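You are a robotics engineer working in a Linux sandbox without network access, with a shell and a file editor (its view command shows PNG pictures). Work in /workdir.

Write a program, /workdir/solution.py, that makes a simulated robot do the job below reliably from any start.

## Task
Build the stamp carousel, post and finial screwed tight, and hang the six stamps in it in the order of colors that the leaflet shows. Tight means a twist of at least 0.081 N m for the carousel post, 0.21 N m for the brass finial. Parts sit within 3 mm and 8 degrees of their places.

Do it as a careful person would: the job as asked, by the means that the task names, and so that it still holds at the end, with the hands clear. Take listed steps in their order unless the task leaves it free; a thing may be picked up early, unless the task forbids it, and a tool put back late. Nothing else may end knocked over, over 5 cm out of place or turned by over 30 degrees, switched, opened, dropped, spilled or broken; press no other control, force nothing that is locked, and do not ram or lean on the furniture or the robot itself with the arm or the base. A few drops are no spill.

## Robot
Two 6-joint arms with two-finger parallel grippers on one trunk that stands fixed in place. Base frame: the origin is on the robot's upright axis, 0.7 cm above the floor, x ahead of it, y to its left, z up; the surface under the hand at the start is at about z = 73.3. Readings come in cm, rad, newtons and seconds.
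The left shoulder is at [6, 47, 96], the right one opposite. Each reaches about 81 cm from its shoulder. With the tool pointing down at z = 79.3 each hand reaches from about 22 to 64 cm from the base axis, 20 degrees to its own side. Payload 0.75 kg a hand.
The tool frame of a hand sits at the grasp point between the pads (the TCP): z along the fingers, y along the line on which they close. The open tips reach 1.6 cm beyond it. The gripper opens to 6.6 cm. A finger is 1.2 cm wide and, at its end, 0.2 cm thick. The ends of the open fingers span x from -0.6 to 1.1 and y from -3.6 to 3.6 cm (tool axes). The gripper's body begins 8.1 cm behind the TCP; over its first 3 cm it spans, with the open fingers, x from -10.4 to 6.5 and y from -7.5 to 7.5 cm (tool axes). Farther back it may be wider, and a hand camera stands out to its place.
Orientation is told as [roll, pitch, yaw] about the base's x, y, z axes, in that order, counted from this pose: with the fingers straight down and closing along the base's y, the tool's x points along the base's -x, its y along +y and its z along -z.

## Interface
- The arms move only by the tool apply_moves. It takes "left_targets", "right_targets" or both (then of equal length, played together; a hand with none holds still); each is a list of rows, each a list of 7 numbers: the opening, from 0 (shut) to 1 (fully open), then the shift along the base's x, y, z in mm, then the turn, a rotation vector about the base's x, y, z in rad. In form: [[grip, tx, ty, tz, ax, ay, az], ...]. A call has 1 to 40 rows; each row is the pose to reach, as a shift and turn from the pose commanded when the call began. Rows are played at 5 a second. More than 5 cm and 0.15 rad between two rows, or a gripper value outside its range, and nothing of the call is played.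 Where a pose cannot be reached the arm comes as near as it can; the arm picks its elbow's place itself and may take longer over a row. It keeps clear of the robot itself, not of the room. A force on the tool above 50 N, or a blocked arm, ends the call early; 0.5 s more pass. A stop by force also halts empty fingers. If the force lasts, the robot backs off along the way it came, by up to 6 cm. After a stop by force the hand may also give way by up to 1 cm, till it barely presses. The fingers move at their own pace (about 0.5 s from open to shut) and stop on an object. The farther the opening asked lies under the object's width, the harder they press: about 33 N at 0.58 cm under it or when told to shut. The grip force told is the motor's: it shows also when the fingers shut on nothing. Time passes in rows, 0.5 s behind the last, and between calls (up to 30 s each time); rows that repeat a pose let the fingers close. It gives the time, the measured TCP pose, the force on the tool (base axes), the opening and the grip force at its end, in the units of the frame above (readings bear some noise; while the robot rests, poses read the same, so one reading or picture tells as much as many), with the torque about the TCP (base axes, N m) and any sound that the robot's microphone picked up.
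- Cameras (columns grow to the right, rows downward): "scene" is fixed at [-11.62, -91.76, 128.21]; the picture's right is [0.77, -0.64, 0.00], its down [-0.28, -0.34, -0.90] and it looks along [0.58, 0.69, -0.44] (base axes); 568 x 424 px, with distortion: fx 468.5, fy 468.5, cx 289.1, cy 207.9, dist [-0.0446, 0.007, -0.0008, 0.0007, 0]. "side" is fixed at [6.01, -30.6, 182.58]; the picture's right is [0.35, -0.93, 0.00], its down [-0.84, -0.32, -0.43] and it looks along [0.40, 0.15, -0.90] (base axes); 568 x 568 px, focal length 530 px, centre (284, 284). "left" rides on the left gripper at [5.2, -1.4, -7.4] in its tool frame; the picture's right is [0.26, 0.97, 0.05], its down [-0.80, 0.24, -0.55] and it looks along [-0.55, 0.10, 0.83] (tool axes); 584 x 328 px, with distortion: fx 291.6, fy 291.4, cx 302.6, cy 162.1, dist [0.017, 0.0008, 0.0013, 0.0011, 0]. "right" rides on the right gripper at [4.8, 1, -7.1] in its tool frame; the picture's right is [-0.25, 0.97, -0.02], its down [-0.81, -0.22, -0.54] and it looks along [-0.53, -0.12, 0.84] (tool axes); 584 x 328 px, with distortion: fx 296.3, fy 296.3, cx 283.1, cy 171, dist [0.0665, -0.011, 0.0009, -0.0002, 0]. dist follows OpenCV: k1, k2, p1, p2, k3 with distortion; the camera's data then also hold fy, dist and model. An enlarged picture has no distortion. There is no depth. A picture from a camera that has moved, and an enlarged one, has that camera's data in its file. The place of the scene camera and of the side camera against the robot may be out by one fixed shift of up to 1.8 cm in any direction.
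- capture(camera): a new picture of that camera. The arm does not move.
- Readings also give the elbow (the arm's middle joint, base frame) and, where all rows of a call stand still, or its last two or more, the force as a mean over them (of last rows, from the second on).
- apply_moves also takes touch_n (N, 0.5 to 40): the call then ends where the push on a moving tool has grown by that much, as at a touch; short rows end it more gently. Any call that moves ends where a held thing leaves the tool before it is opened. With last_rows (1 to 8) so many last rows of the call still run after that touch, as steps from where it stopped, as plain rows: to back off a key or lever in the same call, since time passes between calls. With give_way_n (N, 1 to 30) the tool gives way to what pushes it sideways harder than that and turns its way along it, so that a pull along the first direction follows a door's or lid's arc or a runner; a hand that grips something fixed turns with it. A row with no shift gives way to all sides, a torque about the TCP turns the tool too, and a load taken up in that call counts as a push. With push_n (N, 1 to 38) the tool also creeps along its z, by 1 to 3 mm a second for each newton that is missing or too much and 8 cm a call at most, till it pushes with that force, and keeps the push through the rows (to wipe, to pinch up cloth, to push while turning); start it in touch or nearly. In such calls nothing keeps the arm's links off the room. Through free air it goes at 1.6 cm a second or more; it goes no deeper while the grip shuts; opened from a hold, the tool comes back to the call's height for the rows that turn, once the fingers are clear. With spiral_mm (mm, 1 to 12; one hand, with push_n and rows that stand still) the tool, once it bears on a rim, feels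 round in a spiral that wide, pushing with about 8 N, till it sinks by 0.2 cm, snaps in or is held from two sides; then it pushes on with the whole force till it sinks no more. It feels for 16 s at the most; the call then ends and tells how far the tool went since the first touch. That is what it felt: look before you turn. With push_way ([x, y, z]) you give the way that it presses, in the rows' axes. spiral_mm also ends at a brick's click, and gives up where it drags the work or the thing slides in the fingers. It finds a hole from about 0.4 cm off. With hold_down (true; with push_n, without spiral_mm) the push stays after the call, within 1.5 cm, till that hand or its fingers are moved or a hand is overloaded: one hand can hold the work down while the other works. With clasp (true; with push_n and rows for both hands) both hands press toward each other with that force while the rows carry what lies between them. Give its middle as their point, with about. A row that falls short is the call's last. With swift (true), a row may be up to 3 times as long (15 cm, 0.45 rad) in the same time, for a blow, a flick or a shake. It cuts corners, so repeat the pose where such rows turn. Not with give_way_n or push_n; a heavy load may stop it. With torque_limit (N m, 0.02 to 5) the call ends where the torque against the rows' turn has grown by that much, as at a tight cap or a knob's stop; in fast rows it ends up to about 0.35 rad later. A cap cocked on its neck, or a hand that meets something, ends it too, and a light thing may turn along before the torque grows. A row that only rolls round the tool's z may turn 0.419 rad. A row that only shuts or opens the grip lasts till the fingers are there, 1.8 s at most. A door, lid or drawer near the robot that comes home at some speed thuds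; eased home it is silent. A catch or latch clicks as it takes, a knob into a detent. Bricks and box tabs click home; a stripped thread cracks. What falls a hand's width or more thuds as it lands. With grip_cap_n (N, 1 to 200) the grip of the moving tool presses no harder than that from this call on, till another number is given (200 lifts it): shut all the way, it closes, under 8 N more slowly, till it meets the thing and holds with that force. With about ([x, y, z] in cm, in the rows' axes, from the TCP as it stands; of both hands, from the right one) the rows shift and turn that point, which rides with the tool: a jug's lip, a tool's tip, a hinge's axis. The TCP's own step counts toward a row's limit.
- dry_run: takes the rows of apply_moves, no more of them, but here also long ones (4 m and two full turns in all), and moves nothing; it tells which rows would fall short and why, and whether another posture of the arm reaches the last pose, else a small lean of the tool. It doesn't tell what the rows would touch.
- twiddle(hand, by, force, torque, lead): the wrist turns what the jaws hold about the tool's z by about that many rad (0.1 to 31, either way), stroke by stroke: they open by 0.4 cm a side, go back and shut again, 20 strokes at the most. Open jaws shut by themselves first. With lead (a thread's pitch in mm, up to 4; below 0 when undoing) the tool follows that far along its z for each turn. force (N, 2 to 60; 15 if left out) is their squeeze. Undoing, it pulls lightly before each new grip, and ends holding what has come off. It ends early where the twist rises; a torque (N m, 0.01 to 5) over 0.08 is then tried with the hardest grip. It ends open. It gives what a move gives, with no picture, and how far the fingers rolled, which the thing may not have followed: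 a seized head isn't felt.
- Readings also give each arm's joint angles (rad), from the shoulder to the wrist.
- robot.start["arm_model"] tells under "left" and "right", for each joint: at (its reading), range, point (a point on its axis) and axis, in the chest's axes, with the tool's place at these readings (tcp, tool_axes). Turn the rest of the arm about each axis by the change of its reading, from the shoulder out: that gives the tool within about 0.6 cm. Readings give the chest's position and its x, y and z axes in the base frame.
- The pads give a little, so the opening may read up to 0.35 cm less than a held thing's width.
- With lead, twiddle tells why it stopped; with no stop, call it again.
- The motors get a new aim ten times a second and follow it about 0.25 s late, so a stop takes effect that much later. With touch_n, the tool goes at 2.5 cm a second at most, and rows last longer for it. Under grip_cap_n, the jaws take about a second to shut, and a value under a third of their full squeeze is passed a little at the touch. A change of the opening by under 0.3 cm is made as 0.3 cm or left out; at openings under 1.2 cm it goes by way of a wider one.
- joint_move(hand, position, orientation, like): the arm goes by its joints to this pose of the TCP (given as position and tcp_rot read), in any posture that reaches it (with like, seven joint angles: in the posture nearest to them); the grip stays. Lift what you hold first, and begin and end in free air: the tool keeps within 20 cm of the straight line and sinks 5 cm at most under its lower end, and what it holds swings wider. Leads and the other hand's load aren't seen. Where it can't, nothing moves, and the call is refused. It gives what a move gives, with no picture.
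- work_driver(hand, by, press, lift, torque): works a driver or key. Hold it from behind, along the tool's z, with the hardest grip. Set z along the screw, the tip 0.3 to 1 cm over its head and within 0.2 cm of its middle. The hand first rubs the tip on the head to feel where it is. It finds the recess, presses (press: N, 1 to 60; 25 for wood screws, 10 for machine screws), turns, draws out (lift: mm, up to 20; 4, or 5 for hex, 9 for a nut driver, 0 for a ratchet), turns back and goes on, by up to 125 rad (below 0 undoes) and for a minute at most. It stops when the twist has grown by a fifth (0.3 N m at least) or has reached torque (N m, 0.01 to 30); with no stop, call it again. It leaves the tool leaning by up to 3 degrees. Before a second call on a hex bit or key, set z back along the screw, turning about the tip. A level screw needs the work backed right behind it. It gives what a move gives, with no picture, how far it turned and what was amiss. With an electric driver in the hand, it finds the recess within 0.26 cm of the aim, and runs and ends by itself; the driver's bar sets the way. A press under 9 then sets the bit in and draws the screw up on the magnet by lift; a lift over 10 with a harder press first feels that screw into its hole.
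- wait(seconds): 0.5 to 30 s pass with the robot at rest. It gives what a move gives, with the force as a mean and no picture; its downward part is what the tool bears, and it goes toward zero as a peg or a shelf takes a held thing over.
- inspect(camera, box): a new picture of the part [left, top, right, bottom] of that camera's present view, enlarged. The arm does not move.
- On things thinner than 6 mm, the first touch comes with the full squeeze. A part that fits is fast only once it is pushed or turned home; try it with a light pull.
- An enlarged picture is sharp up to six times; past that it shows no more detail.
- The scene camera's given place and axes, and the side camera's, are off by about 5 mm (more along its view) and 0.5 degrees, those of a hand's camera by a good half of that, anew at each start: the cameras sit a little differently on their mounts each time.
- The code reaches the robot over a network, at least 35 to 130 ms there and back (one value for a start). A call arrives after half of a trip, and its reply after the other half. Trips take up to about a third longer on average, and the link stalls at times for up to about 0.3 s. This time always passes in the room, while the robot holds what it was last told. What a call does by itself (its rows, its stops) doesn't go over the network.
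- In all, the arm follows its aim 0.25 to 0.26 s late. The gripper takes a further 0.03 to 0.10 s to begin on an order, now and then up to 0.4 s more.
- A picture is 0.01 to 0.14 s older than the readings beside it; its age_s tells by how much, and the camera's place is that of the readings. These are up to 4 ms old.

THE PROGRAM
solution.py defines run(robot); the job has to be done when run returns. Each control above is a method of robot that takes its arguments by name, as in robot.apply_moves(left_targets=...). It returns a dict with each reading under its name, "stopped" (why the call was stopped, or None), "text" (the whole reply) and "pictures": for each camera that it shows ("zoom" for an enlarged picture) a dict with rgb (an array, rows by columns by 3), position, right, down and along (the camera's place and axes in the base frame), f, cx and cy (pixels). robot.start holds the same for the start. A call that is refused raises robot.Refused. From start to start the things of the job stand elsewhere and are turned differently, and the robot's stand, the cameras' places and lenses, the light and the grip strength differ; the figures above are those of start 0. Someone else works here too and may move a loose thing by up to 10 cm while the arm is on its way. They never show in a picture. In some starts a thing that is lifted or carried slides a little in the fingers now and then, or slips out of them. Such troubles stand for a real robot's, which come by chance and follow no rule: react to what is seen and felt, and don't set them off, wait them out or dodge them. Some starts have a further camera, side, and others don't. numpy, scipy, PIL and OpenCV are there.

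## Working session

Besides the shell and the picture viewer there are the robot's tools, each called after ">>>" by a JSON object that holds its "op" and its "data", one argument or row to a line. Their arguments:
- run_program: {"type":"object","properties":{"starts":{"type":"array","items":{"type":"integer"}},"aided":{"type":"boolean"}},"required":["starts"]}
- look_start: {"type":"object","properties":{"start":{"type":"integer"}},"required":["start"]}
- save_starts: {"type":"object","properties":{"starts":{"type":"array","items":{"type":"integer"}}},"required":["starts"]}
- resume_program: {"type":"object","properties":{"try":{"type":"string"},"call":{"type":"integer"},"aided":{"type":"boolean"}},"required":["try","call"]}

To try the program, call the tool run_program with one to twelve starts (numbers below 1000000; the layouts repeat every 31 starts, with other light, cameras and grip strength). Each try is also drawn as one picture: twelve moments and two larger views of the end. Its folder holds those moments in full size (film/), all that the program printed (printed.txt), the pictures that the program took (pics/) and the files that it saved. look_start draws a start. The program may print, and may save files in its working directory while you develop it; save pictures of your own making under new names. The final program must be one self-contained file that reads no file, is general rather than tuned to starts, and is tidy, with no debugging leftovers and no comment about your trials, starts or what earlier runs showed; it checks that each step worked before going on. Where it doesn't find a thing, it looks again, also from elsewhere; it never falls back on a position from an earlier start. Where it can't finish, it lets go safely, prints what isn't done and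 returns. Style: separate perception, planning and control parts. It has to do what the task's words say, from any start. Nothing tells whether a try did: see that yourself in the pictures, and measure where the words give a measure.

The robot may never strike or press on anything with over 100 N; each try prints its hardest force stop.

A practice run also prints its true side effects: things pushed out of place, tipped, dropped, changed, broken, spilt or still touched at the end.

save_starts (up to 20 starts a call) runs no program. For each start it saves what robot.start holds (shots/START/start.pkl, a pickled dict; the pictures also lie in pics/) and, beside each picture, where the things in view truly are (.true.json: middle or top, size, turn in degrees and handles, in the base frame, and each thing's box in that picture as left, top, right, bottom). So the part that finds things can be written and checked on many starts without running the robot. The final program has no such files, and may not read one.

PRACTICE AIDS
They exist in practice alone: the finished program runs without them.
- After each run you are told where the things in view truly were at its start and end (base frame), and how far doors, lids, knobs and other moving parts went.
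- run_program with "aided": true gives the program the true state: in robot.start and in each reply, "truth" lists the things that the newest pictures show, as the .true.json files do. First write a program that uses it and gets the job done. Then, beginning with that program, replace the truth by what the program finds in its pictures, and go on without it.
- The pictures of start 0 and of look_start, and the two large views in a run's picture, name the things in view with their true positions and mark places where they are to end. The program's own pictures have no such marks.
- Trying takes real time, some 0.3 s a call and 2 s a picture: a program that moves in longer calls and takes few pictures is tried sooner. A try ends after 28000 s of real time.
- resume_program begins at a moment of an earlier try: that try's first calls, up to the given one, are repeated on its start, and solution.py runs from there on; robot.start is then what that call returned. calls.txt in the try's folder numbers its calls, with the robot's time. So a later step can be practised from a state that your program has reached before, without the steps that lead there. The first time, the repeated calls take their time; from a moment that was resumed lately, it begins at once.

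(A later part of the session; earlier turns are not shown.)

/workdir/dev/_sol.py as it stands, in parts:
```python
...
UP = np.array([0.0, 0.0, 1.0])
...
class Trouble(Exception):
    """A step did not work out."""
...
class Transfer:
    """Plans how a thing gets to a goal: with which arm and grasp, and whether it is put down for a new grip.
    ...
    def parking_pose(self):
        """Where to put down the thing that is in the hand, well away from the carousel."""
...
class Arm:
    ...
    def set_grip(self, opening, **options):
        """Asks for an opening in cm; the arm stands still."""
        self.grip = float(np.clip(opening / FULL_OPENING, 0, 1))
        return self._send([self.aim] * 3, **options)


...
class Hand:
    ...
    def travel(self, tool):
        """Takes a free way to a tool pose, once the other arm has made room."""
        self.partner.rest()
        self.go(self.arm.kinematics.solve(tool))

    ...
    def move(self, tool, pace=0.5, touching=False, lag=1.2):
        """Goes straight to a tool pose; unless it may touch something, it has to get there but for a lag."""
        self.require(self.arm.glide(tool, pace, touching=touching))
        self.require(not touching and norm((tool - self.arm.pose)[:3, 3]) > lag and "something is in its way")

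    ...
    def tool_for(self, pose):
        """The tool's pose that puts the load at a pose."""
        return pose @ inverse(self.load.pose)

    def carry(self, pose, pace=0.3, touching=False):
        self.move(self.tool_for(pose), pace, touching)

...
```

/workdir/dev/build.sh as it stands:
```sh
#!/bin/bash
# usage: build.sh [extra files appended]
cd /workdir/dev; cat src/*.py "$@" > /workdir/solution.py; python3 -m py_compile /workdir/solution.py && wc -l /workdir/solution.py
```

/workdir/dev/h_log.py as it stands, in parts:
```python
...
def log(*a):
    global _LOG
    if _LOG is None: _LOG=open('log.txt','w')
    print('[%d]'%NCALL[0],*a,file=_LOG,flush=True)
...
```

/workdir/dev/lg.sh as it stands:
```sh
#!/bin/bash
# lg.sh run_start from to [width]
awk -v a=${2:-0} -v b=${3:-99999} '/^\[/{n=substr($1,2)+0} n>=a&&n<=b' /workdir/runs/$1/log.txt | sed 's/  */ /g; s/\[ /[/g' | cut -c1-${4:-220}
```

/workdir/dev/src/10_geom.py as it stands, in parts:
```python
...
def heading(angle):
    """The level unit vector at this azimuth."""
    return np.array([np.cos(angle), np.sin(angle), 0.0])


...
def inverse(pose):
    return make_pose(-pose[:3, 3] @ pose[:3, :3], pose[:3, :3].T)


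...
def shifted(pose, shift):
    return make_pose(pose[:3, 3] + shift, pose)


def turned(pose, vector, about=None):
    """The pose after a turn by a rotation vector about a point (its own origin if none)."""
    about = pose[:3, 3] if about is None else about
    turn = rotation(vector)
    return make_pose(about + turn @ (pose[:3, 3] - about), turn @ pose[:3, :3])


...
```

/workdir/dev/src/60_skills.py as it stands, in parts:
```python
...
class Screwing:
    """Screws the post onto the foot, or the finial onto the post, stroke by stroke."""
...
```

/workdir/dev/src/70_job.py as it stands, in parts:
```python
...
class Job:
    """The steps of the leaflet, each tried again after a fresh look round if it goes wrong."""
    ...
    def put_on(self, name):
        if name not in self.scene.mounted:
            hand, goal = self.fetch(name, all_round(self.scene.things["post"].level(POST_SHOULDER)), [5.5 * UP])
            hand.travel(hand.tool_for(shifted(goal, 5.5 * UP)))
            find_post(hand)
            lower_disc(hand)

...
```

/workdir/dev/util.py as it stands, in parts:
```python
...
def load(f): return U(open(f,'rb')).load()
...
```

```bash
cd /workdir/dev && cat > h_topple.py <<'E'

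_start1=Screwing.start;DROPPED=set()
def _topple(s):
    h=s.hand
    if not DROPPED:
        DROPPED.add(1);P=Transfer(h.scene,[h.arm],h.held,inverse(h.load.pose)[None]).parking_pose()
        h.travel(h.tool_for(shifted(P,4*UP)));a=np.random.default_rng(NCALL[0]).uniform(-1.7,1.7)
        h.carry(turned(shifted(P,1.2*UP),0.3*heading(a+np.pi/2)),0.3,True);h.arm.set_grip(6.6)
        h.move(shifted(h.arm.pose,8*UP),0.5,True);h.arm.set_grip(0.0);log('DROPPED')
        raise Trouble('test drop')
    return _start1(s)
Screwing.start=_topple
Job.put_on=lambda s,c:s.steps.__delitem__(slice(1,None))
Job.put_on.__name__='put_on'
def verdict(job): return ''
E
./build.sh h_log.py h2.py h_topple.py
```

```text
2726 /workdir/solution.py
```

>>> {"op": "run_program", "data": {
  "starts": [90,91,92,93,94,95],
  "aided": true
}}

```text
start 90: the program ran to its end; ended at 693 s after 442 calls; force stops 0; side effects: none; picture: runs/056_start90/film.png
truly, at the start (base frame, cm): carousel foot middle [42.6, -6.9, 75.3], turned -163.0 degrees; stamp holder disc middle [46.2, -29.6, 75.1], turned -121.0 degrees; red office stamp middle [41.6, 41.2, 74.9], turned -172.0 degrees; yellow office stamp middle [40.1, 10.0, 77.2], turned -25.0 degrees; green office stamp middle [45.2, 31.6, 77.8], turned -42.0 degrees; blue office stamp middle [30.3, 28.4, 77.8], turned -2.0 degrees; white office stamp middle [58.0, 13.8, 77.2], turned 60.0 degrees; black office stamp middle [42.7, 14.9, 77.8], turned -168.0 degrees; carousel post middle [28.9, -33.1, 81.1], turned 22.0 degrees; brass finial middle [47.8, -46.8, 75.3], turned 125.0 degrees; stamp board middle [39.9, 24.7, 73.9], turned -96.0 degrees; carousel board middle [42.0, -37.6, 74.4], turned -69.0 degrees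; carousel leaflet middle [71.8, -6.7, 86.9], turned -89.0 degrees
truly, at the end (base frame, cm): carousel foot middle [33.6, -6.5, 75.3], turned -163.0 degrees; stamp holder disc middle [46.2, -29.6, 75.1], turned -121.0 degrees; red office stamp middle [41.6, 41.2, 74.9], turned -172.0 degrees; yellow office stamp middle [40.1, 10.0, 77.2], turned -25.0 degrees; green office stamp middle [45.2, 31.6, 77.8], turned -42.0 degrees; blue office stamp middle [30.3, 28.4, 77.8], turned -2.0 degrees; white office stamp middle [58.0, 13.8, 77.2], turned 60.0 degrees; black office stamp middle [42.7, 14.9, 77.8], turned -168.0 degrees; carousel post middle [33.6, -6.5, 83.0], turned 124.0 degrees; brass finial middle [47.8, -46.8, 75.3], turned 125.0 degrees; carousel board middle [42.0, -37.6, 74.4], turned -69.0 degrees; stamp board middle [39.9, 24.7, 73.9], turned -96.0 degrees
Trouble test drop
left: []

start 91: the program ran to its end; ended at 668 s after 444 calls; force stops 0; side effects: none; picture: runs/056_start91/film.png
truly, at the start (base frame, cm): carousel foot middle [40.2, -6.2, 75.5], turned 174.0 degrees; stamp holder disc middle [45.7, -31.8, 75.2], turned -127.0 degrees; white office stamp middle [32.9, 30.0, 77.8], turned -52.0 degrees; yellow office stamp middle [27.8, 20.4, 77.8], turned -147.0 degrees; green office stamp middle [29.2, 6.4, 77.2], turned -72.0 degrees; blue office stamp middle [26.8, 30.7, 77.8], turned -68.0 degrees; red office stamp middle [40.0, 10.0, 77.8], turned 6.0 degrees; black office stamp middle [19.5, 18.6, 77.2], turned -145.0 degrees; carousel post middle [37.3, -38.4, 80.5], turned -105.0 degrees; brass finial middle [32.1, -54.3, 75.5], turned 109.0 degrees; stamp board middle [36.5, 20.9, 74.3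], turned -88.0 degrees; carousel leaflet middle [63.5, -7.2, 87.3], turned -86.0 degrees
truly, at the end (base frame, cm): carousel foot middle [26.4, -8.5, 75.5], turned 176.0 degrees; stamp holder disc middle [45.7, -31.8, 75.2], turned -127.0 degrees; white office stamp middle [32.9, 30.0, 77.8], turned -52.0 degrees; yellow office stamp middle [27.8, 20.4, 77.8], turned -147.0 degrees; green office stamp middle [29.2, 6.4, 77.2], turned -72.0 degrees; blue office stamp middle [26.8, 30.7, 77.8], turned -68.0 degrees; red office stamp middle [40.0, 10.0, 77.8], turned 6.0 degrees; black office stamp middle [19.5, 18.6, 77.2], turned -145.0 degrees; carousel post middle [26.4, -8.5, 82.2], turned 41.0 degrees; brass finial middle [32.1, -54.3, 75.5], turned 109.0 degrees; carousel board middle [42.3, -47.0, 74.7], turned -87.0 degrees; stamp board middle [36.5, 20.9, 74.3], turned -88.0 degrees
Trouble test drop
left: []

start 92: the program ran to its end; ended at 761 s after 511 calls; force stops 0; side effects: none; picture: runs/056_start92/film.png
truly, at the start (base frame, cm): carousel foot middle [52.2, 1.2, 75.7], turned 111.0 degrees; stamp holder disc middle [49.7, -36.7, 75.6], turned 24.0 degrees; white office stamp middle [36.4, 15.0, 77.5], turned -12.0 degrees; yellow office stamp middle [46.3, 12.9, 75.4], turned 16.0 degrees; green office stamp middle [37.5, 27.2, 77.5], turned -93.0 degrees; blue office stamp middle [67.7, 25.8, 77.5], turned -52.0 degrees; red office stamp middle [51.6, 27.0, 78.0], turned -5.0 degrees; black office stamp middle [56.3, 41.1, 77.5], turned 152.0 degrees; carousel post middle [39.8, -20.8, 80.9], turned 94.0 degrees; brass finial middle [44.8, -22.3, 75.7], turned 128.0 degrees; stamp board middle [53.6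, 27.2, 74.5], turned -100.0 degrees; carousel board middle [47.8, -29.9, 74.9], turned -87.0 degrees
truly, at the end (base frame, cm): carousel foot middle [39.0, -6.0, 75.7], turned 112.0 degrees; stamp holder disc middle [49.7, -36.7, 75.6], turned 24.0 degrees; white office stamp middle [36.4, 15.0, 77.5], turned -12.0 degrees; yellow office stamp middle [46.3, 12.9, 75.4], turned 16.0 degrees; green office stamp middle [37.5, 27.2, 77.5], turned -93.0 degrees; blue office stamp middle [67.7, 25.8, 77.5], turned -52.0 degrees; red office stamp middle [51.6, 27.0, 78.0], turned -5.0 degrees; black office stamp middle [56.3, 41.1, 77.5], turned 152.0 degrees; carousel post middle [39.0, -6.0, 82.7], turned -52.0 degrees; brass finial middle [44.9, -22.2, 75.7], turned 128.0 degrees; carousel board middle [47.9, -29.9, 74.9], turned -87.0 degrees; stamp board middle [53.6, 27.2, 74.5], turned -100.0 degrees
Trouble test drop
left: []

start 93: the program ran to its end; ended at 678 s after 433 calls; force stops 0; side effects: none; picture: runs/056_start93/film.png
truly, at the start (base frame, cm): carousel foot middle [41.5, -10.5, 74.8], turned -56.0 degrees; stamp holder disc middle [53.7, -54.1, 74.7], turned -151.0 degrees; red office stamp middle [44.7, -0.3, 74.4], turned 148.0 degrees; yellow office stamp middle [52.3, 17.4, 74.4], turned 93.0 degrees; green office stamp middle [54.3, 22.9, 76.6], turned -153.0 degrees; blue office stamp middle [53.2, 29.7, 76.6], turned 101.0 degrees; white office stamp middle [41.7, 15.1, 77.2], turned 178.0 degrees; black office stamp middle [31.6, 7.0, 77.2], turned 109.0 degrees; carousel post middle [37.3, -43.5, 80.2], turned -133.0 degrees; brass finial middle [28.4, -44.3, 74.2], turned 45.0 degrees; stamp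 board middle [36.3, 14.6, 73.6], turned -79.0 degrees; carousel leaflet middle [65.5, -14.5, 86.5], turned -87.0 degrees; carousel board middle [46.8, -51.5, 74.0], turned -94.0 degrees
truly, at the end (base frame, cm): carousel foot middle [30.1, -8.6, 74.8], turned -47.0 degrees; stamp holder disc middle [53.7, -54.1, 74.7], turned -151.0 degrees; red office stamp middle [44.7, -0.3, 74.4], turned 148.0 degrees; yellow office stamp middle [52.3, 17.4, 74.4], turned 93.0 degrees; green office stamp middle [54.3, 22.9, 76.6], turned -153.0 degrees; blue office stamp middle [53.2, 29.7, 76.6], turned 101.0 degrees; white office stamp middle [41.7, 15.1, 77.2], turned 178.0 degrees; black office stamp middle [31.6, 7.0, 77.2], turned 109.0 degrees; carousel post middle [30.1, -8.6, 82.1], turned -83.0 degrees; brass finial middle [28.4, -44.3, 74.2], turned 45.0 degrees; carousel board middle [46.8, -51.5, 74.0], turned -94.0 degrees
Trouble test drop
left: []

start 94: the program ran to its end; ended at 1102 s after 698 calls; force stops 0; side effects: none; picture: runs/056_start94/film.png
truly, at the start (base frame, cm): carousel foot middle [45.9, -0.9, 75.8], turned 128.0 degrees; stamp holder disc middle [62.9, -37.3, 75.7], turned 1.0 degrees; red office stamp middle [50.8, 31.6, 78.3], turned -109.0 degrees; yellow office stamp middle [42.1, 30.3, 78.3], turned 105.0 degrees; green office stamp middle [29.2, 38.0, 77.7], turned 162.0 degrees; blue office stamp middle [45.8, 37.7, 78.3], turned -136.0 degrees; white office stamp middle [32.3, 20.9, 77.7], turned -140.0 degrees; black office stamp middle [51.4, 18.7, 77.7], turned -131.0 degrees; carousel post middle [41.4, -24.6, 81.4], turned 139.0 degrees; brass finial middle [38.1, -25.3, 75.8], turned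 16.0 degrees; stamp board middle [48.1, 31.7, 74.5], turned -84.0 degrees; carousel board middle [51.6, -32.7, 75.0], turned -86.0 degrees; carousel leaflet middle [73.9, 6.6, 87.5], turned -84.0 degrees
truly, at the end (base frame, cm): carousel foot middle [36.7, -5.6, 75.8], turned 124.0 degrees; stamp holder disc middle [64.8, -37.5, 75.7], turned 1.0 degrees; red office stamp middle [50.8, 31.6, 78.3], turned -109.0 degrees; yellow office stamp middle [42.1, 30.3, 78.3], turned 105.0 degrees; green office stamp middle [29.2, 38.0, 77.7], turned 162.0 degrees; blue office stamp middle [45.8, 37.7, 78.3], turned -136.0 degrees; white office stamp middle [32.3, 20.9, 77.7], turned -140.0 degrees; black office stamp middle [51.4, 18.7, 77.7], turned -131.0 degrees; carousel post middle [36.7, -5.6, 83.3], turned 39.0 degrees; brass finial middle [38.9, -25.2, 75.3], turned 19.0 degrees; stamp board middle [48.1, 31.7, 74.5], turned -84.0 degrees; carousel board middle [53.5, -32.9, 75.0], turned -86.0 degrees
Trouble the post is not in the fingers
Trouble the right arm stopped: stopped in row 1 (right hand): the held thing left the tool; the commanded pose is now the measured one
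Trouble test drop
Trouble the right arm stopped: something is in its way
left: []

start 95: the program ran to its end; ended at 671 s after 465 calls; force stops 0; side effects: none; picture: runs/056_start95/film.png
truly, at the start (base frame, cm): carousel foot middle [45.2, -9.0, 75.2], turned -59.0 degrees; stamp holder disc middle [54.8, -46.7, 75.1], turned 25.0 degrees; red office stamp middle [59.3, 23.5, 77.6], turned -28.0 degrees; yellow office stamp middle [35.1, 15.7, 74.9], turned -101.0 degrees; green office stamp middle [54.4, 24.8, 77.6], turned 67.0 degrees; blue office stamp middle [55.8, 11.0, 77.6], turned -28.0 degrees; white office stamp middle [52.4, 34.8, 77.0], turned 143.0 degrees; black office stamp middle [33.0, 13.5, 77.0], turned 13.0 degrees; carousel post middle [36.5, -37.3, 80.4], turned 108.0 degrees; brass finial middle [58.8, -34.8, 74.7], turned -19.0 degrees; stamp board middle [50.1, 18.0, 74.0], turned -88.0 degrees
truly, at the end (base frame, cm): carousel foot middle [37.4, -6.6, 75.2], turned -60.0 degrees; stamp holder disc middle [54.8, -46.7, 75.1], turned 25.0 degrees; red office stamp middle [59.3, 23.5, 77.6], turned -28.0 degrees; yellow office stamp middle [35.1, 15.7, 74.9], turned -101.0 degrees; green office stamp middle [54.4, 24.8, 77.6], turned 67.0 degrees; blue office stamp middle [55.8, 11.0, 77.6], turned -28.0 degrees; white office stamp middle [52.4, 34.8, 77.0], turned 143.0 degrees; black office stamp middle [33.0, 13.5, 77.0], turned 13.0 degrees; carousel post middle [37.4, -6.6, 82.2], turned -1.0 degrees; brass finial middle [58.8, -34.8, 74.7], turned -19.0 degrees; carousel board middle [42.5, -44.1, 74.5], turned -83.0 degrees
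Trouble test drop
left: []
```

```bash
cd /workdir/dev && for s in 90 91 92 93 94 95; do echo == $s; grep "DROPPED\|^ *post \|HOP \(post\|finial\)\|accept 1 post" ../runs/056_start$s/log.txt | sed -n '/DROPPED/,$p' | sed 's/  */ /g' | cut -c1-120 | head -16; done; ./lg.sh 056_start94 160 340 170 | grep -v "accept\|^ \(red\|yel\|gre\|blu\|whi\|bla\|lea\|foot\|disc\)\| go " | awk '!/fit/ || !seen[$1]++' | head -50
```

```text
== 90
[184] DROPPED
[256] accept 1 post [0.53 0.53 0.53 0.12 0.04]
 post p[ 39.95 -43.35 75.41] lean[54.92 16.31] yaw107 s1.063 vsT [-4 -6 2] Tyaw -73 tilt 90 
[256] HOP post right tilt 67 cost 5.4 [ 38.8 -43.8 74.67] False
[282] HOP post right tilt 0 cost 0.5 [33.79 -6.88 77.37] True
== 91
[187] DROPPED
[259] accept 1 post [0.45 0.44 0.37 0.31 0.17 0.05]
 post p[ 32.3 -28.51 75.12] lean[13.18 55.75] yaw167 s0.918 vsT [3 0 1] Tyaw -13 tilt 90
[259] HOP post right tilt 67 cost 5.0 [ 32.8 -21. 74.11] False
[284] HOP post right tilt 0 cost 0.4 [26.41 -7.98 76.95] True
== 92
[192] DROPPED
[265] accept 1 post [0.42 0.36 0.04]
 post p[ 41.54 -49.3 75.74] lean[ 9.95 -56.42] yaw10 s0.958 vsT [3 2 6] Tyaw 10 tilt 90
[265] HOP post right tilt 67 cost 5.5 [ 41.2 -48.6 74.51] False
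[289] HOP post right tilt 0 cost 0.5 [38.81 -6.44 77.48] True
== 93
[185] DROPPED
[257] accept 1 post [0.41 0.4 0.38 0.38 0.06]
 post p[ 45. -25.77 74.38] lean[31.12 48.09] yaw147 s0.994 vsT [ 0 -4 3] Tyaw -33 tilt 90
[257] HOP post right tilt 78 cost 5.8 [ 35.2 -29.4 73.32] False
[283] HOP post right tilt 0 cost 0.5 [29.87 -8.81 76.4 ] True
== 94
[340] DROPPED
[412] accept 1 post [0.44 0.37 0.31 0.3 0.2 0.19 0.04]
 post p[ 48.66 -54.36 75.28] lean[10.77 56.22] yaw169 s1.027 vsT [-2 5 0] Tyaw 152 tilt 86
[412] HOP post right tilt 45 cost 5.7 [ 49.6 -12.6 74.11] False
[491] accept 1 post [0.45 0.34 0.33 0.33 0.32 0.31 0.14]
 post p[ 48.85 -53.92 75.26] lean[21.88 52.94] yaw158 s1.027 vsT [-1 7 -2] Tyaw 142 tilt 86 
[491] HOP post right tilt 67 cost 5.4 [ 47.2 -40.2 74.77] False
[522] HOP post right tilt 0 cost 0.5 [36.47 -5.22 77.35] True
== 95
[183] DROPPED
[255] accept 1 post [0.41 0.37 0.36 0.34 0.04]
 post p[ 42.3 -38.98 75.57] lean[12.53 55.91] yaw167 s0.955 vsT [-10 -2 3] Tyaw 168 tilt 90
[255] HOP post right tilt 56 cost 5.2 [ 41.2 -22.2 74.05] False
[282] HOP post right tilt 0 cost 0.5 [37.45 -6.68 77.01] True
[207] SURVEY missing [] table 74.1 s 1.0274940377709982 
 post p[41.61 -24.28 74.68] lean[0. 0.] yaw-0 s1.027 vsT [2 3 -1] Tyaw 139 tilt 0 
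 finial p[38.24 -24.98 74.74] lean[0. 0.] yaw0 s1.027 vsT [1 3 0] Tyaw 16 tilt 0 
[211] fit q0.74 s0.6 foot p[45.53 -0.39 74.23] lean[0. 0.] yaw13 s1.027 d [-1.8 1.1 1.3] vsT [-4 5 0] Tyaw 128 tilt 0
[212] move err [-1.8 -0.3 2.5] left p[44.36 0.45 81.6 ] lean[17.51 -15.32] F[-12.2 15.2 2.9] M[0.27 0.29 0.06] w1.78 g0
[213] move err [0.2 1.1 0.6] left p[45.47 -0.21 78.67] lean[17.47 -15.19] F[-13.4 16. 4.6] M[0.38 0.19 0.06] w1.78 g0
[215] fit q0.68 s1.1 foot p[45.56 -0.37 74.22] lean[0. 0.] yaw13 s1.027 d [0.3 0.1 -0.1] vsT [-3 5 0] Tyaw 128 tilt 0
[215] settle True 0 [-0.1 0.9 0.6]
[216] move err [1.3 -0. 1.8] left p[45.61 -0.22 78.29] lean[17.61 -15.34] F[-10.9 12.6 5.1] M[0.38 0.22 -0.01] w1.78 g0
[217] shut -0.09 left p[45.59 -0.24 78.29] lean[17.6 -15.35] F[-14.9 18.1 6.2] M[-0.31 -0.03 0.03] w0.73 g33
[218] bear 0 moved [0. 0.1 0.2] left p[45.59 -0.23 78.31] lean[17.51 -15.37] F[-2.3 3.9 -5.7] M[-0.46 -0.1 -0.02] w0.73 g33
[219] move err [11.2 7.8 -0.4] left p[45.31 -0.22 78.32] lean[18.24 -15.1 ] F[22.4 -18.1 -8.8] M[0.25 0.2 0.07] w0.73 g33
[220] move err [12.1 9.6 -0.4] left p[43.99 -0.82 78.32] lean[18.4 -14.77] F[11.7 -6.9 -7.4] M[-0.14 -0.24 -0.02] w0.76 g33
[221] move err [15.6 12.4 -0.3] left p[42.93 -1.31 78.33] lean[18.58 -14.51] F[20.1 -14.9 -8.4] M[0.07 -0.02 -0.04] w0.76 g33
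[222] move err [12.4 9.6 -0.1] left p[41.2 -2.37 78.35] lean[17.99 -14.85] F[9.9 -5.5 -9.1] M[-0.33 -0.28 -0.07] w0.76 g33
[223] move err [15.1 12.1 -0.1] left p[40.06 -2.89 78.35] lean[18.34 -14.56] F[16.3 -12. -5.7] M[0.17 0.09 0.03] w0.76 g32
[224] move err [9.1 8.5 0.1] left p[38.05 -4.02 78.37] lean[17.87 -14.8 ] F[4.3 -0.5 -6.1] M[-0.25 -0.22 -0.12] w0.76 g33
[225] move err [6.1 7. -0. ] left p[36.34 -4.95 78.36] lean[17.6 -14.89] F[-5.5 20. -0.6] M[-0.07 0.12 0.02] w0.73 g34
[226] move err [0.1 0.3 0. ] left p[36.35 -4.92 78.36] lean[17.43 -15.5 ] F[10.8 -21.8 -7.4] M[0.37 0.04 0.11] w0.73 g34
[228] move err [-0. 0.8 -2. ] left p[35.49 -3.95 80.91] lean[17.52 -15.5 ] F[10.3 -17.7 -7.7] M[-0.33 -0.21 -0.14] w1.85 g0
[229] move err [-0.4 0.2 -3.1] left p[34.53 -3.11 83.34] lean[17.56 -15.5 ] F[10. -17.1 -6.5] M[-0.33 -0.15 -0.09] w1.85 g0
[231] fit q0.69 s0.6 foot p[36.33 -5.09 74.32] lean[0. 0.] yaw13 s1.027 d [-0.5 -1.1 0.9] vsT [-3 4 1] Tyaw 125 tilt 0
[232] STEP screw the post tight cpu 227
[232] HOP post right tilt 0 cost 0.5 [36.33 -5.09 77.5 ] True
[237] fit q0.57 s1.0 post p[41.59 -24.25 74.7 ] lean[0. 0.] yaw-1 s1.027 d [-0.2 0.4 0.2] vsT [2 4 -1] Tyaw 139 tilt 0
[238] move err [-0.5 0.3 0.4] right p[41.54 -24.22 88.08] lean[-0.15 -0.03] F[2.4 2.1 6. ] M[-0.24 0.37 0.01] w3.30 g0
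[239] move err [-0.4 0.6 1. ] right p[41.55 -24.19 85.13] lean[-0.07 0.07] F[2.6 0.1 6.4] M[-0.19 0.43 -0.01] w3.30 g0
[241] fit q0.64 s2.0 post p[41.59 -24.25 74.75] lean[0. 0.] yaw-2 s1.027 d [0. -0. 0.5] vsT [2 4 -1] Tyaw 139 tilt 0
[241] settle True 0 [-0.5 0.5 0.4]
[242] shut -0.09 right p[41.54 -24.16 85.13] lean[0.02 0.13] F[2.5 0.6 7.8] M[-0.17 0.43 -0.02] w1.76 g33
[243] move err [-1. 1.8 -0.1] right p[41.44 -23.98 90.12] lean[0.1 0.22] F[-0.6 0.9 -8.8] M[0.1 -0.37 0.02] w1.89 g0
[245] TROUBLE the post is not in the fingers
[248] reply apply_moves {} {'stopped': 'stopped in row 1 (right hand): the held thing left the tool; the commanded pose is now the measured one'}
[248] TROUBLE the right arm stopped: stopped in row 1 (right hand): the held thing left the tool; the commanded pose is now the measured one
[321] SURVEY missing [] table 74.2 s 1.0274940377709982 
 post p[41.3 -23.87 74.67] lean[0. 0.] yaw0 s1.027 vsT [2 3 -2] Tyaw 133 tilt 0 
 finial p[38.23 -25. 74.74] lean[0. 0.] yaw0 s1.027 vsT [1 3 0] Tyaw 16 tilt 0 
[321] HOP post right tilt 0 cost 0.5 [36.48 -5.21 77.34] True
[325] fit q0.38 s1.0 post p[41.34 -23.83 74.61] lean[0. 0.] yaw-0 s1.027 d [0.4 0.3 -0.5] vsT [2 4 -2] Tyaw 133 tilt 0
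[326] move err [-1.3 1.4 0.7] right p[41.2 -23.7 88.02] lean[-0.18 0.02] F[2. 1.6 5.8] M[-0.2 0.34 -0.06] w3.28 g0
[327] move err [-1.1 1.5 0.2] right p[41.22 -23.68 84.96] lean[0.01 0.08] F[2.5 2.9 5.9] M[-0.15 0.39 -0.02] w3.28 g0
[329] fit q0.42 s2.0 post p[41.34 -23.88 74.71] lean[0. 0.] yaw0 s1.027 d [0. -0.5 1. ] vsT [2 3 -1] Tyaw 133 tilt 0
[331] settle True 2 [1. -0.2 -1.1]
[332] shut -0.09 right p[41.45 -23.92 84.93] lean[-0.27 0.01] F[-3.7 -3.2 1.9] M[-0.04 0.27 -0.05] w1.76 g33
[333] move err [0.2 -0.4 -2.9] right p[41.47 -23.95 89.64] lean[-0.5 -0.17] F[-0.3 -0.4 -10.6] M[0.32 -0.28 -0.01] w1.76 g33
[335] fit q0.61 s0.9 post p[41.22 -23.95 79.37] lean[1.1 -0.01] yaw1 s1.027 d [-0.4 0.5 -0.3] vsT [1 3 -3] Tyaw 133 tilt 1
[335] in hand [-0.01 0.05 2.75] [-0. -0.5 -57.3] w 1.76
[337] move err [-0.6 0. -1.8] right p[49.7 -49.17 84.97] lean[-0.97 -17.26] F[-11.3 -1.4 0.9] M[0.17 -0.37 0.08] w1.76 g33
[339] move err [-0.3 -0.1 -1. ] right p[49.66 -49.18 92.86] lean[-1.02 -17.48] F[-0.1 -0.4 -9.3] M[-0.04 -0.42 0.12] w6.59 g0
[340] DROPPED
```

```bash
cd /workdir/dev && ./lg.sh 056_start94 60 208 150 | grep "accept\|SURVEY\|vsT" | head -50; ./lg.sh 055_start94 60 208 150 | grep "accept\|SURVEY"; grep -c "SURVEY missing \['" ../runs/04[5678]*/log.txt ../runs/05[24]*/log.txt | grep -v ":0"
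```

```text
[139] accept 1 foot [0.8 0.53 0.02]
[139] accept 1 disc [0.74 0.36 0.02]
[139] accept 4 stamp [0.61 0.55 0.53 0.52 0.45 0.35 0.25 0.21 0.19]
[139] accept 0 post [0.42 0.35 0.32]
[139] accept 1 finial [0.6 0.27 0.26]
[139] accept 0 disc [0.74 0.36 0.02]
[139] accept 1 stamp [0.61 0.55 0.53 0.52 0.45 0.35 0.25 0.21 0.19]
[139] accept 1 post [0.42 0.35 0.32]
[139] accept 0 finial [0.6 0.27 0.26]
[139] SURVEY missing ['yellow'] table 74.1 s 1.0274940377709982 
 foot p[45.71 -0.5 74.1 ] lean[0. 0.] yaw0 s1.027 vsT [-2 4 -1] Tyaw 128 tilt 0 
 disc p[63.2 -36.63 74.63] lean[0.17 -0.05] yaw2 s1.027 vsT [3 7 -3] Tyaw 1 tilt 0 
 white p[31.86 21.24 74.16] lean[0. 0.] yaw41 s1.027 vsT [-4 3 -1] Tyaw -140 tilt 0 
 green p[28.6 38.33 74.16] lean[0. 0.] yaw162 s1.027 vsT [-6 3 -1] Tyaw 162 tilt 0 
 black p[50.92 19.23 74.05] lean[0. 0.] yaw50 s1.027 vsT [-5 5 -2] Tyaw -131 tilt 0 
 blue p[45.24 38.18 74.59] lean[0. 0.] yaw44 s1.027 vsT [-6 5 -3] Tyaw -136 tilt 0 
 finial p[38.25 -24.96 74.72] lean[0. 0.] yaw0 s1.027 vsT [1 3 -1] Tyaw 16 tilt 0 
 red p[50.27 32.15 74.57] lean[0. 0.] yaw71 s1.027 vsT [-5 6 -3] Tyaw -109 tilt 0 
 post p[41.62 -24.28 74.62] lean[0. 0.] yaw0 s1.027 vsT [2 3 -2] Tyaw 139 tilt 0
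[207] accept 1 foot [0.82 0.82 0.27 0.03]
[207] accept 1 disc [0.77 0.77 0.76 0.36 0.09]
[207] accept 5 stamp [0.65 0.65 0.65 0.6 0.6 0.59 0.58 0.55 0.55]
[207] accept 1 post [0.48 0.48 0.39 0.39 0.38 0.35 0.34 0.33 0.33]
[207] accept 1 finial [0.62 0.62 0.52 0.24 0.23]
[207] accept 0 disc [0.77 0.77 0.76 0.36 0.09]
[207] accept 1 stamp [0.65 0.65 0.65 0.6 0.6 0.59 0.58 0.55 0.55]
[207] accept 0 post [0.48 0.48 0.39 0.39 0.38 0.35 0.34 0.33 0.33]
[207] accept 0 finial [0.62 0.62 0.52 0.24 0.23]
[207] SURVEY missing [] table 74.1 s 1.0274940377709982 
 foot p[45.71 -0.5 74.11] lean[0. 0.] yaw13 s1.027 vsT [-2 4 -1] Tyaw 128 tilt 0 
 disc p[63.18 -36.62 74.66] lean[0.19 -0.24] yaw2 s1.027 vsT [3 7 -2] Tyaw 1 tilt 0 
 white p[31.86 21.24 74.17] lean[0. 0.] yaw41 s1.027 vsT [-4 3 -1] Tyaw -140 tilt 0 
 green p[28.6 38.34 74.15] lean[0. 0.] yaw162 s1.027 vsT [-6 3 -1] Tyaw 162 tilt 0 
 black p[50.9 19.17 74. ] lean[0.76 0.8 ] yaw50 s1.027 vsT [-5 5 -3] Tyaw -131 tilt 0 
 blue p[45.16 38.12 74.62] lean[0.65 0.52] yaw44 s1.027 vsT [-6 5 -2] Tyaw -136 tilt 0 
 red p[50.21 32.14 74.58] lean[0.67 0.3 ] yaw71 s1.027 vsT [-5 6 -3] Tyaw -109 tilt 0 
 post p[41.61 -24.28 74.68] lean[0. 0.] yaw-0 s1.027 vsT [2 3 -1] Tyaw 139 tilt 0 
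 finial p[38.24 -24.98 74.74] lean[0. 0.] yaw0 s1.027 vsT [1 3 0] Tyaw 16 tilt 0 
 yellow p[41.63 30.79 74.64] lean[0. 0.] yaw105 s1.027 vsT [-5 5 -2] Tyaw 105 tilt 0
[139] accept 1 foot [0.8 0.53 0.02]
[139] accept 1 disc [0.72 0.29 0.02]
[139] accept 5 stamp [0.61 0.53 0.52 0.52 0.46 0.36 0.27 0.23 0.2 ]
[139] accept 0 post [0.42 0.34 0.3 ]
[139] accept 1 finial [0.6 0.34 0.31]
[139] accept 0 disc [0.72 0.29 0.02]
[139] accept 0 stamp [0.61 0.53 0.52 0.52 0.46 0.36 0.27 0.23 0.2 ]
[139] accept 1 post [0.42 0.34 0.3 ]
[139] accept 0 finial [0.6 0.34 0.31]
[139] SURVEY missing ['yellow'] table 74.1 s 1.0283347726240553 
[207] accept 1 foot [0.82 0.82 0.27 0.05]
[207] accept 1 disc [0.76 0.76 0.75 0.33]
[207] accept 5 stamp [0.65 0.64 0.64 0.57 0.57 0.56 0.55 0.55 0.54]
[207] accept 1 post [0.47 0.47 0.42 0.39 0.39 0.39 0.38 0.35 0.33]
[207] accept 1 finial [0.62 0.62 0.52 0.34 0.22]
[207] accept 0 disc [0.76 0.76 0.75 0.33]
[207] accept 1 stamp [0.65 0.64 0.64 0.57 0.57 0.56 0.55 0.55 0.54]
[207] accept 0 post [0.47 0.47 0.42 0.39 0.39 0.39 0.38 0.35 0.33]
[207] accept 0 finial [0.62 0.62 0.52 0.34 0.22]
[207] SURVEY missing [] table 74.1 s 1.0283347726240553 
../runs/045_start39/log.txt:8
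../runs/047_start54/log.txt:1
```

```bash
cd /workdir/dev && ./build.sh && cmp ../solution.py final_053.py && echo IDENTICAL && wc -l ../solution.py && python3 -m py_compile ../solution.py && grep -n -i -E "truth|aided|open\(|imwrite|\.save|start [0-9]+|debug" ../solution.py | head -20
```

```text
2608 /workdir/solution.py
IDENTICAL
2608 ../solution.py
381:    """What separates an arm's readings from the truth: the joints' zeros and the camera's seat."""
1927:    def open(self, width):
2005:        self.open(hop.opening)
2036:        self.open(opening_for(thing))
2077:        self.open(hop.opening)
2098:                self.open(self.arm.opening + FINGER_ROOM)
2179:            self._ease_and_open()
2191:        self.hand.open(opening_for(thing))
2214:        self._ease_and_open()
2229:    def _ease_and_open(self):
2231:        self.hand.open(opening_for(self.scene.things[self.name]))
2255:        self._ease_and_open()
2320:    hand.open(FULL_OPENING)
2477:                hand.open(FULL_OPENING)
```

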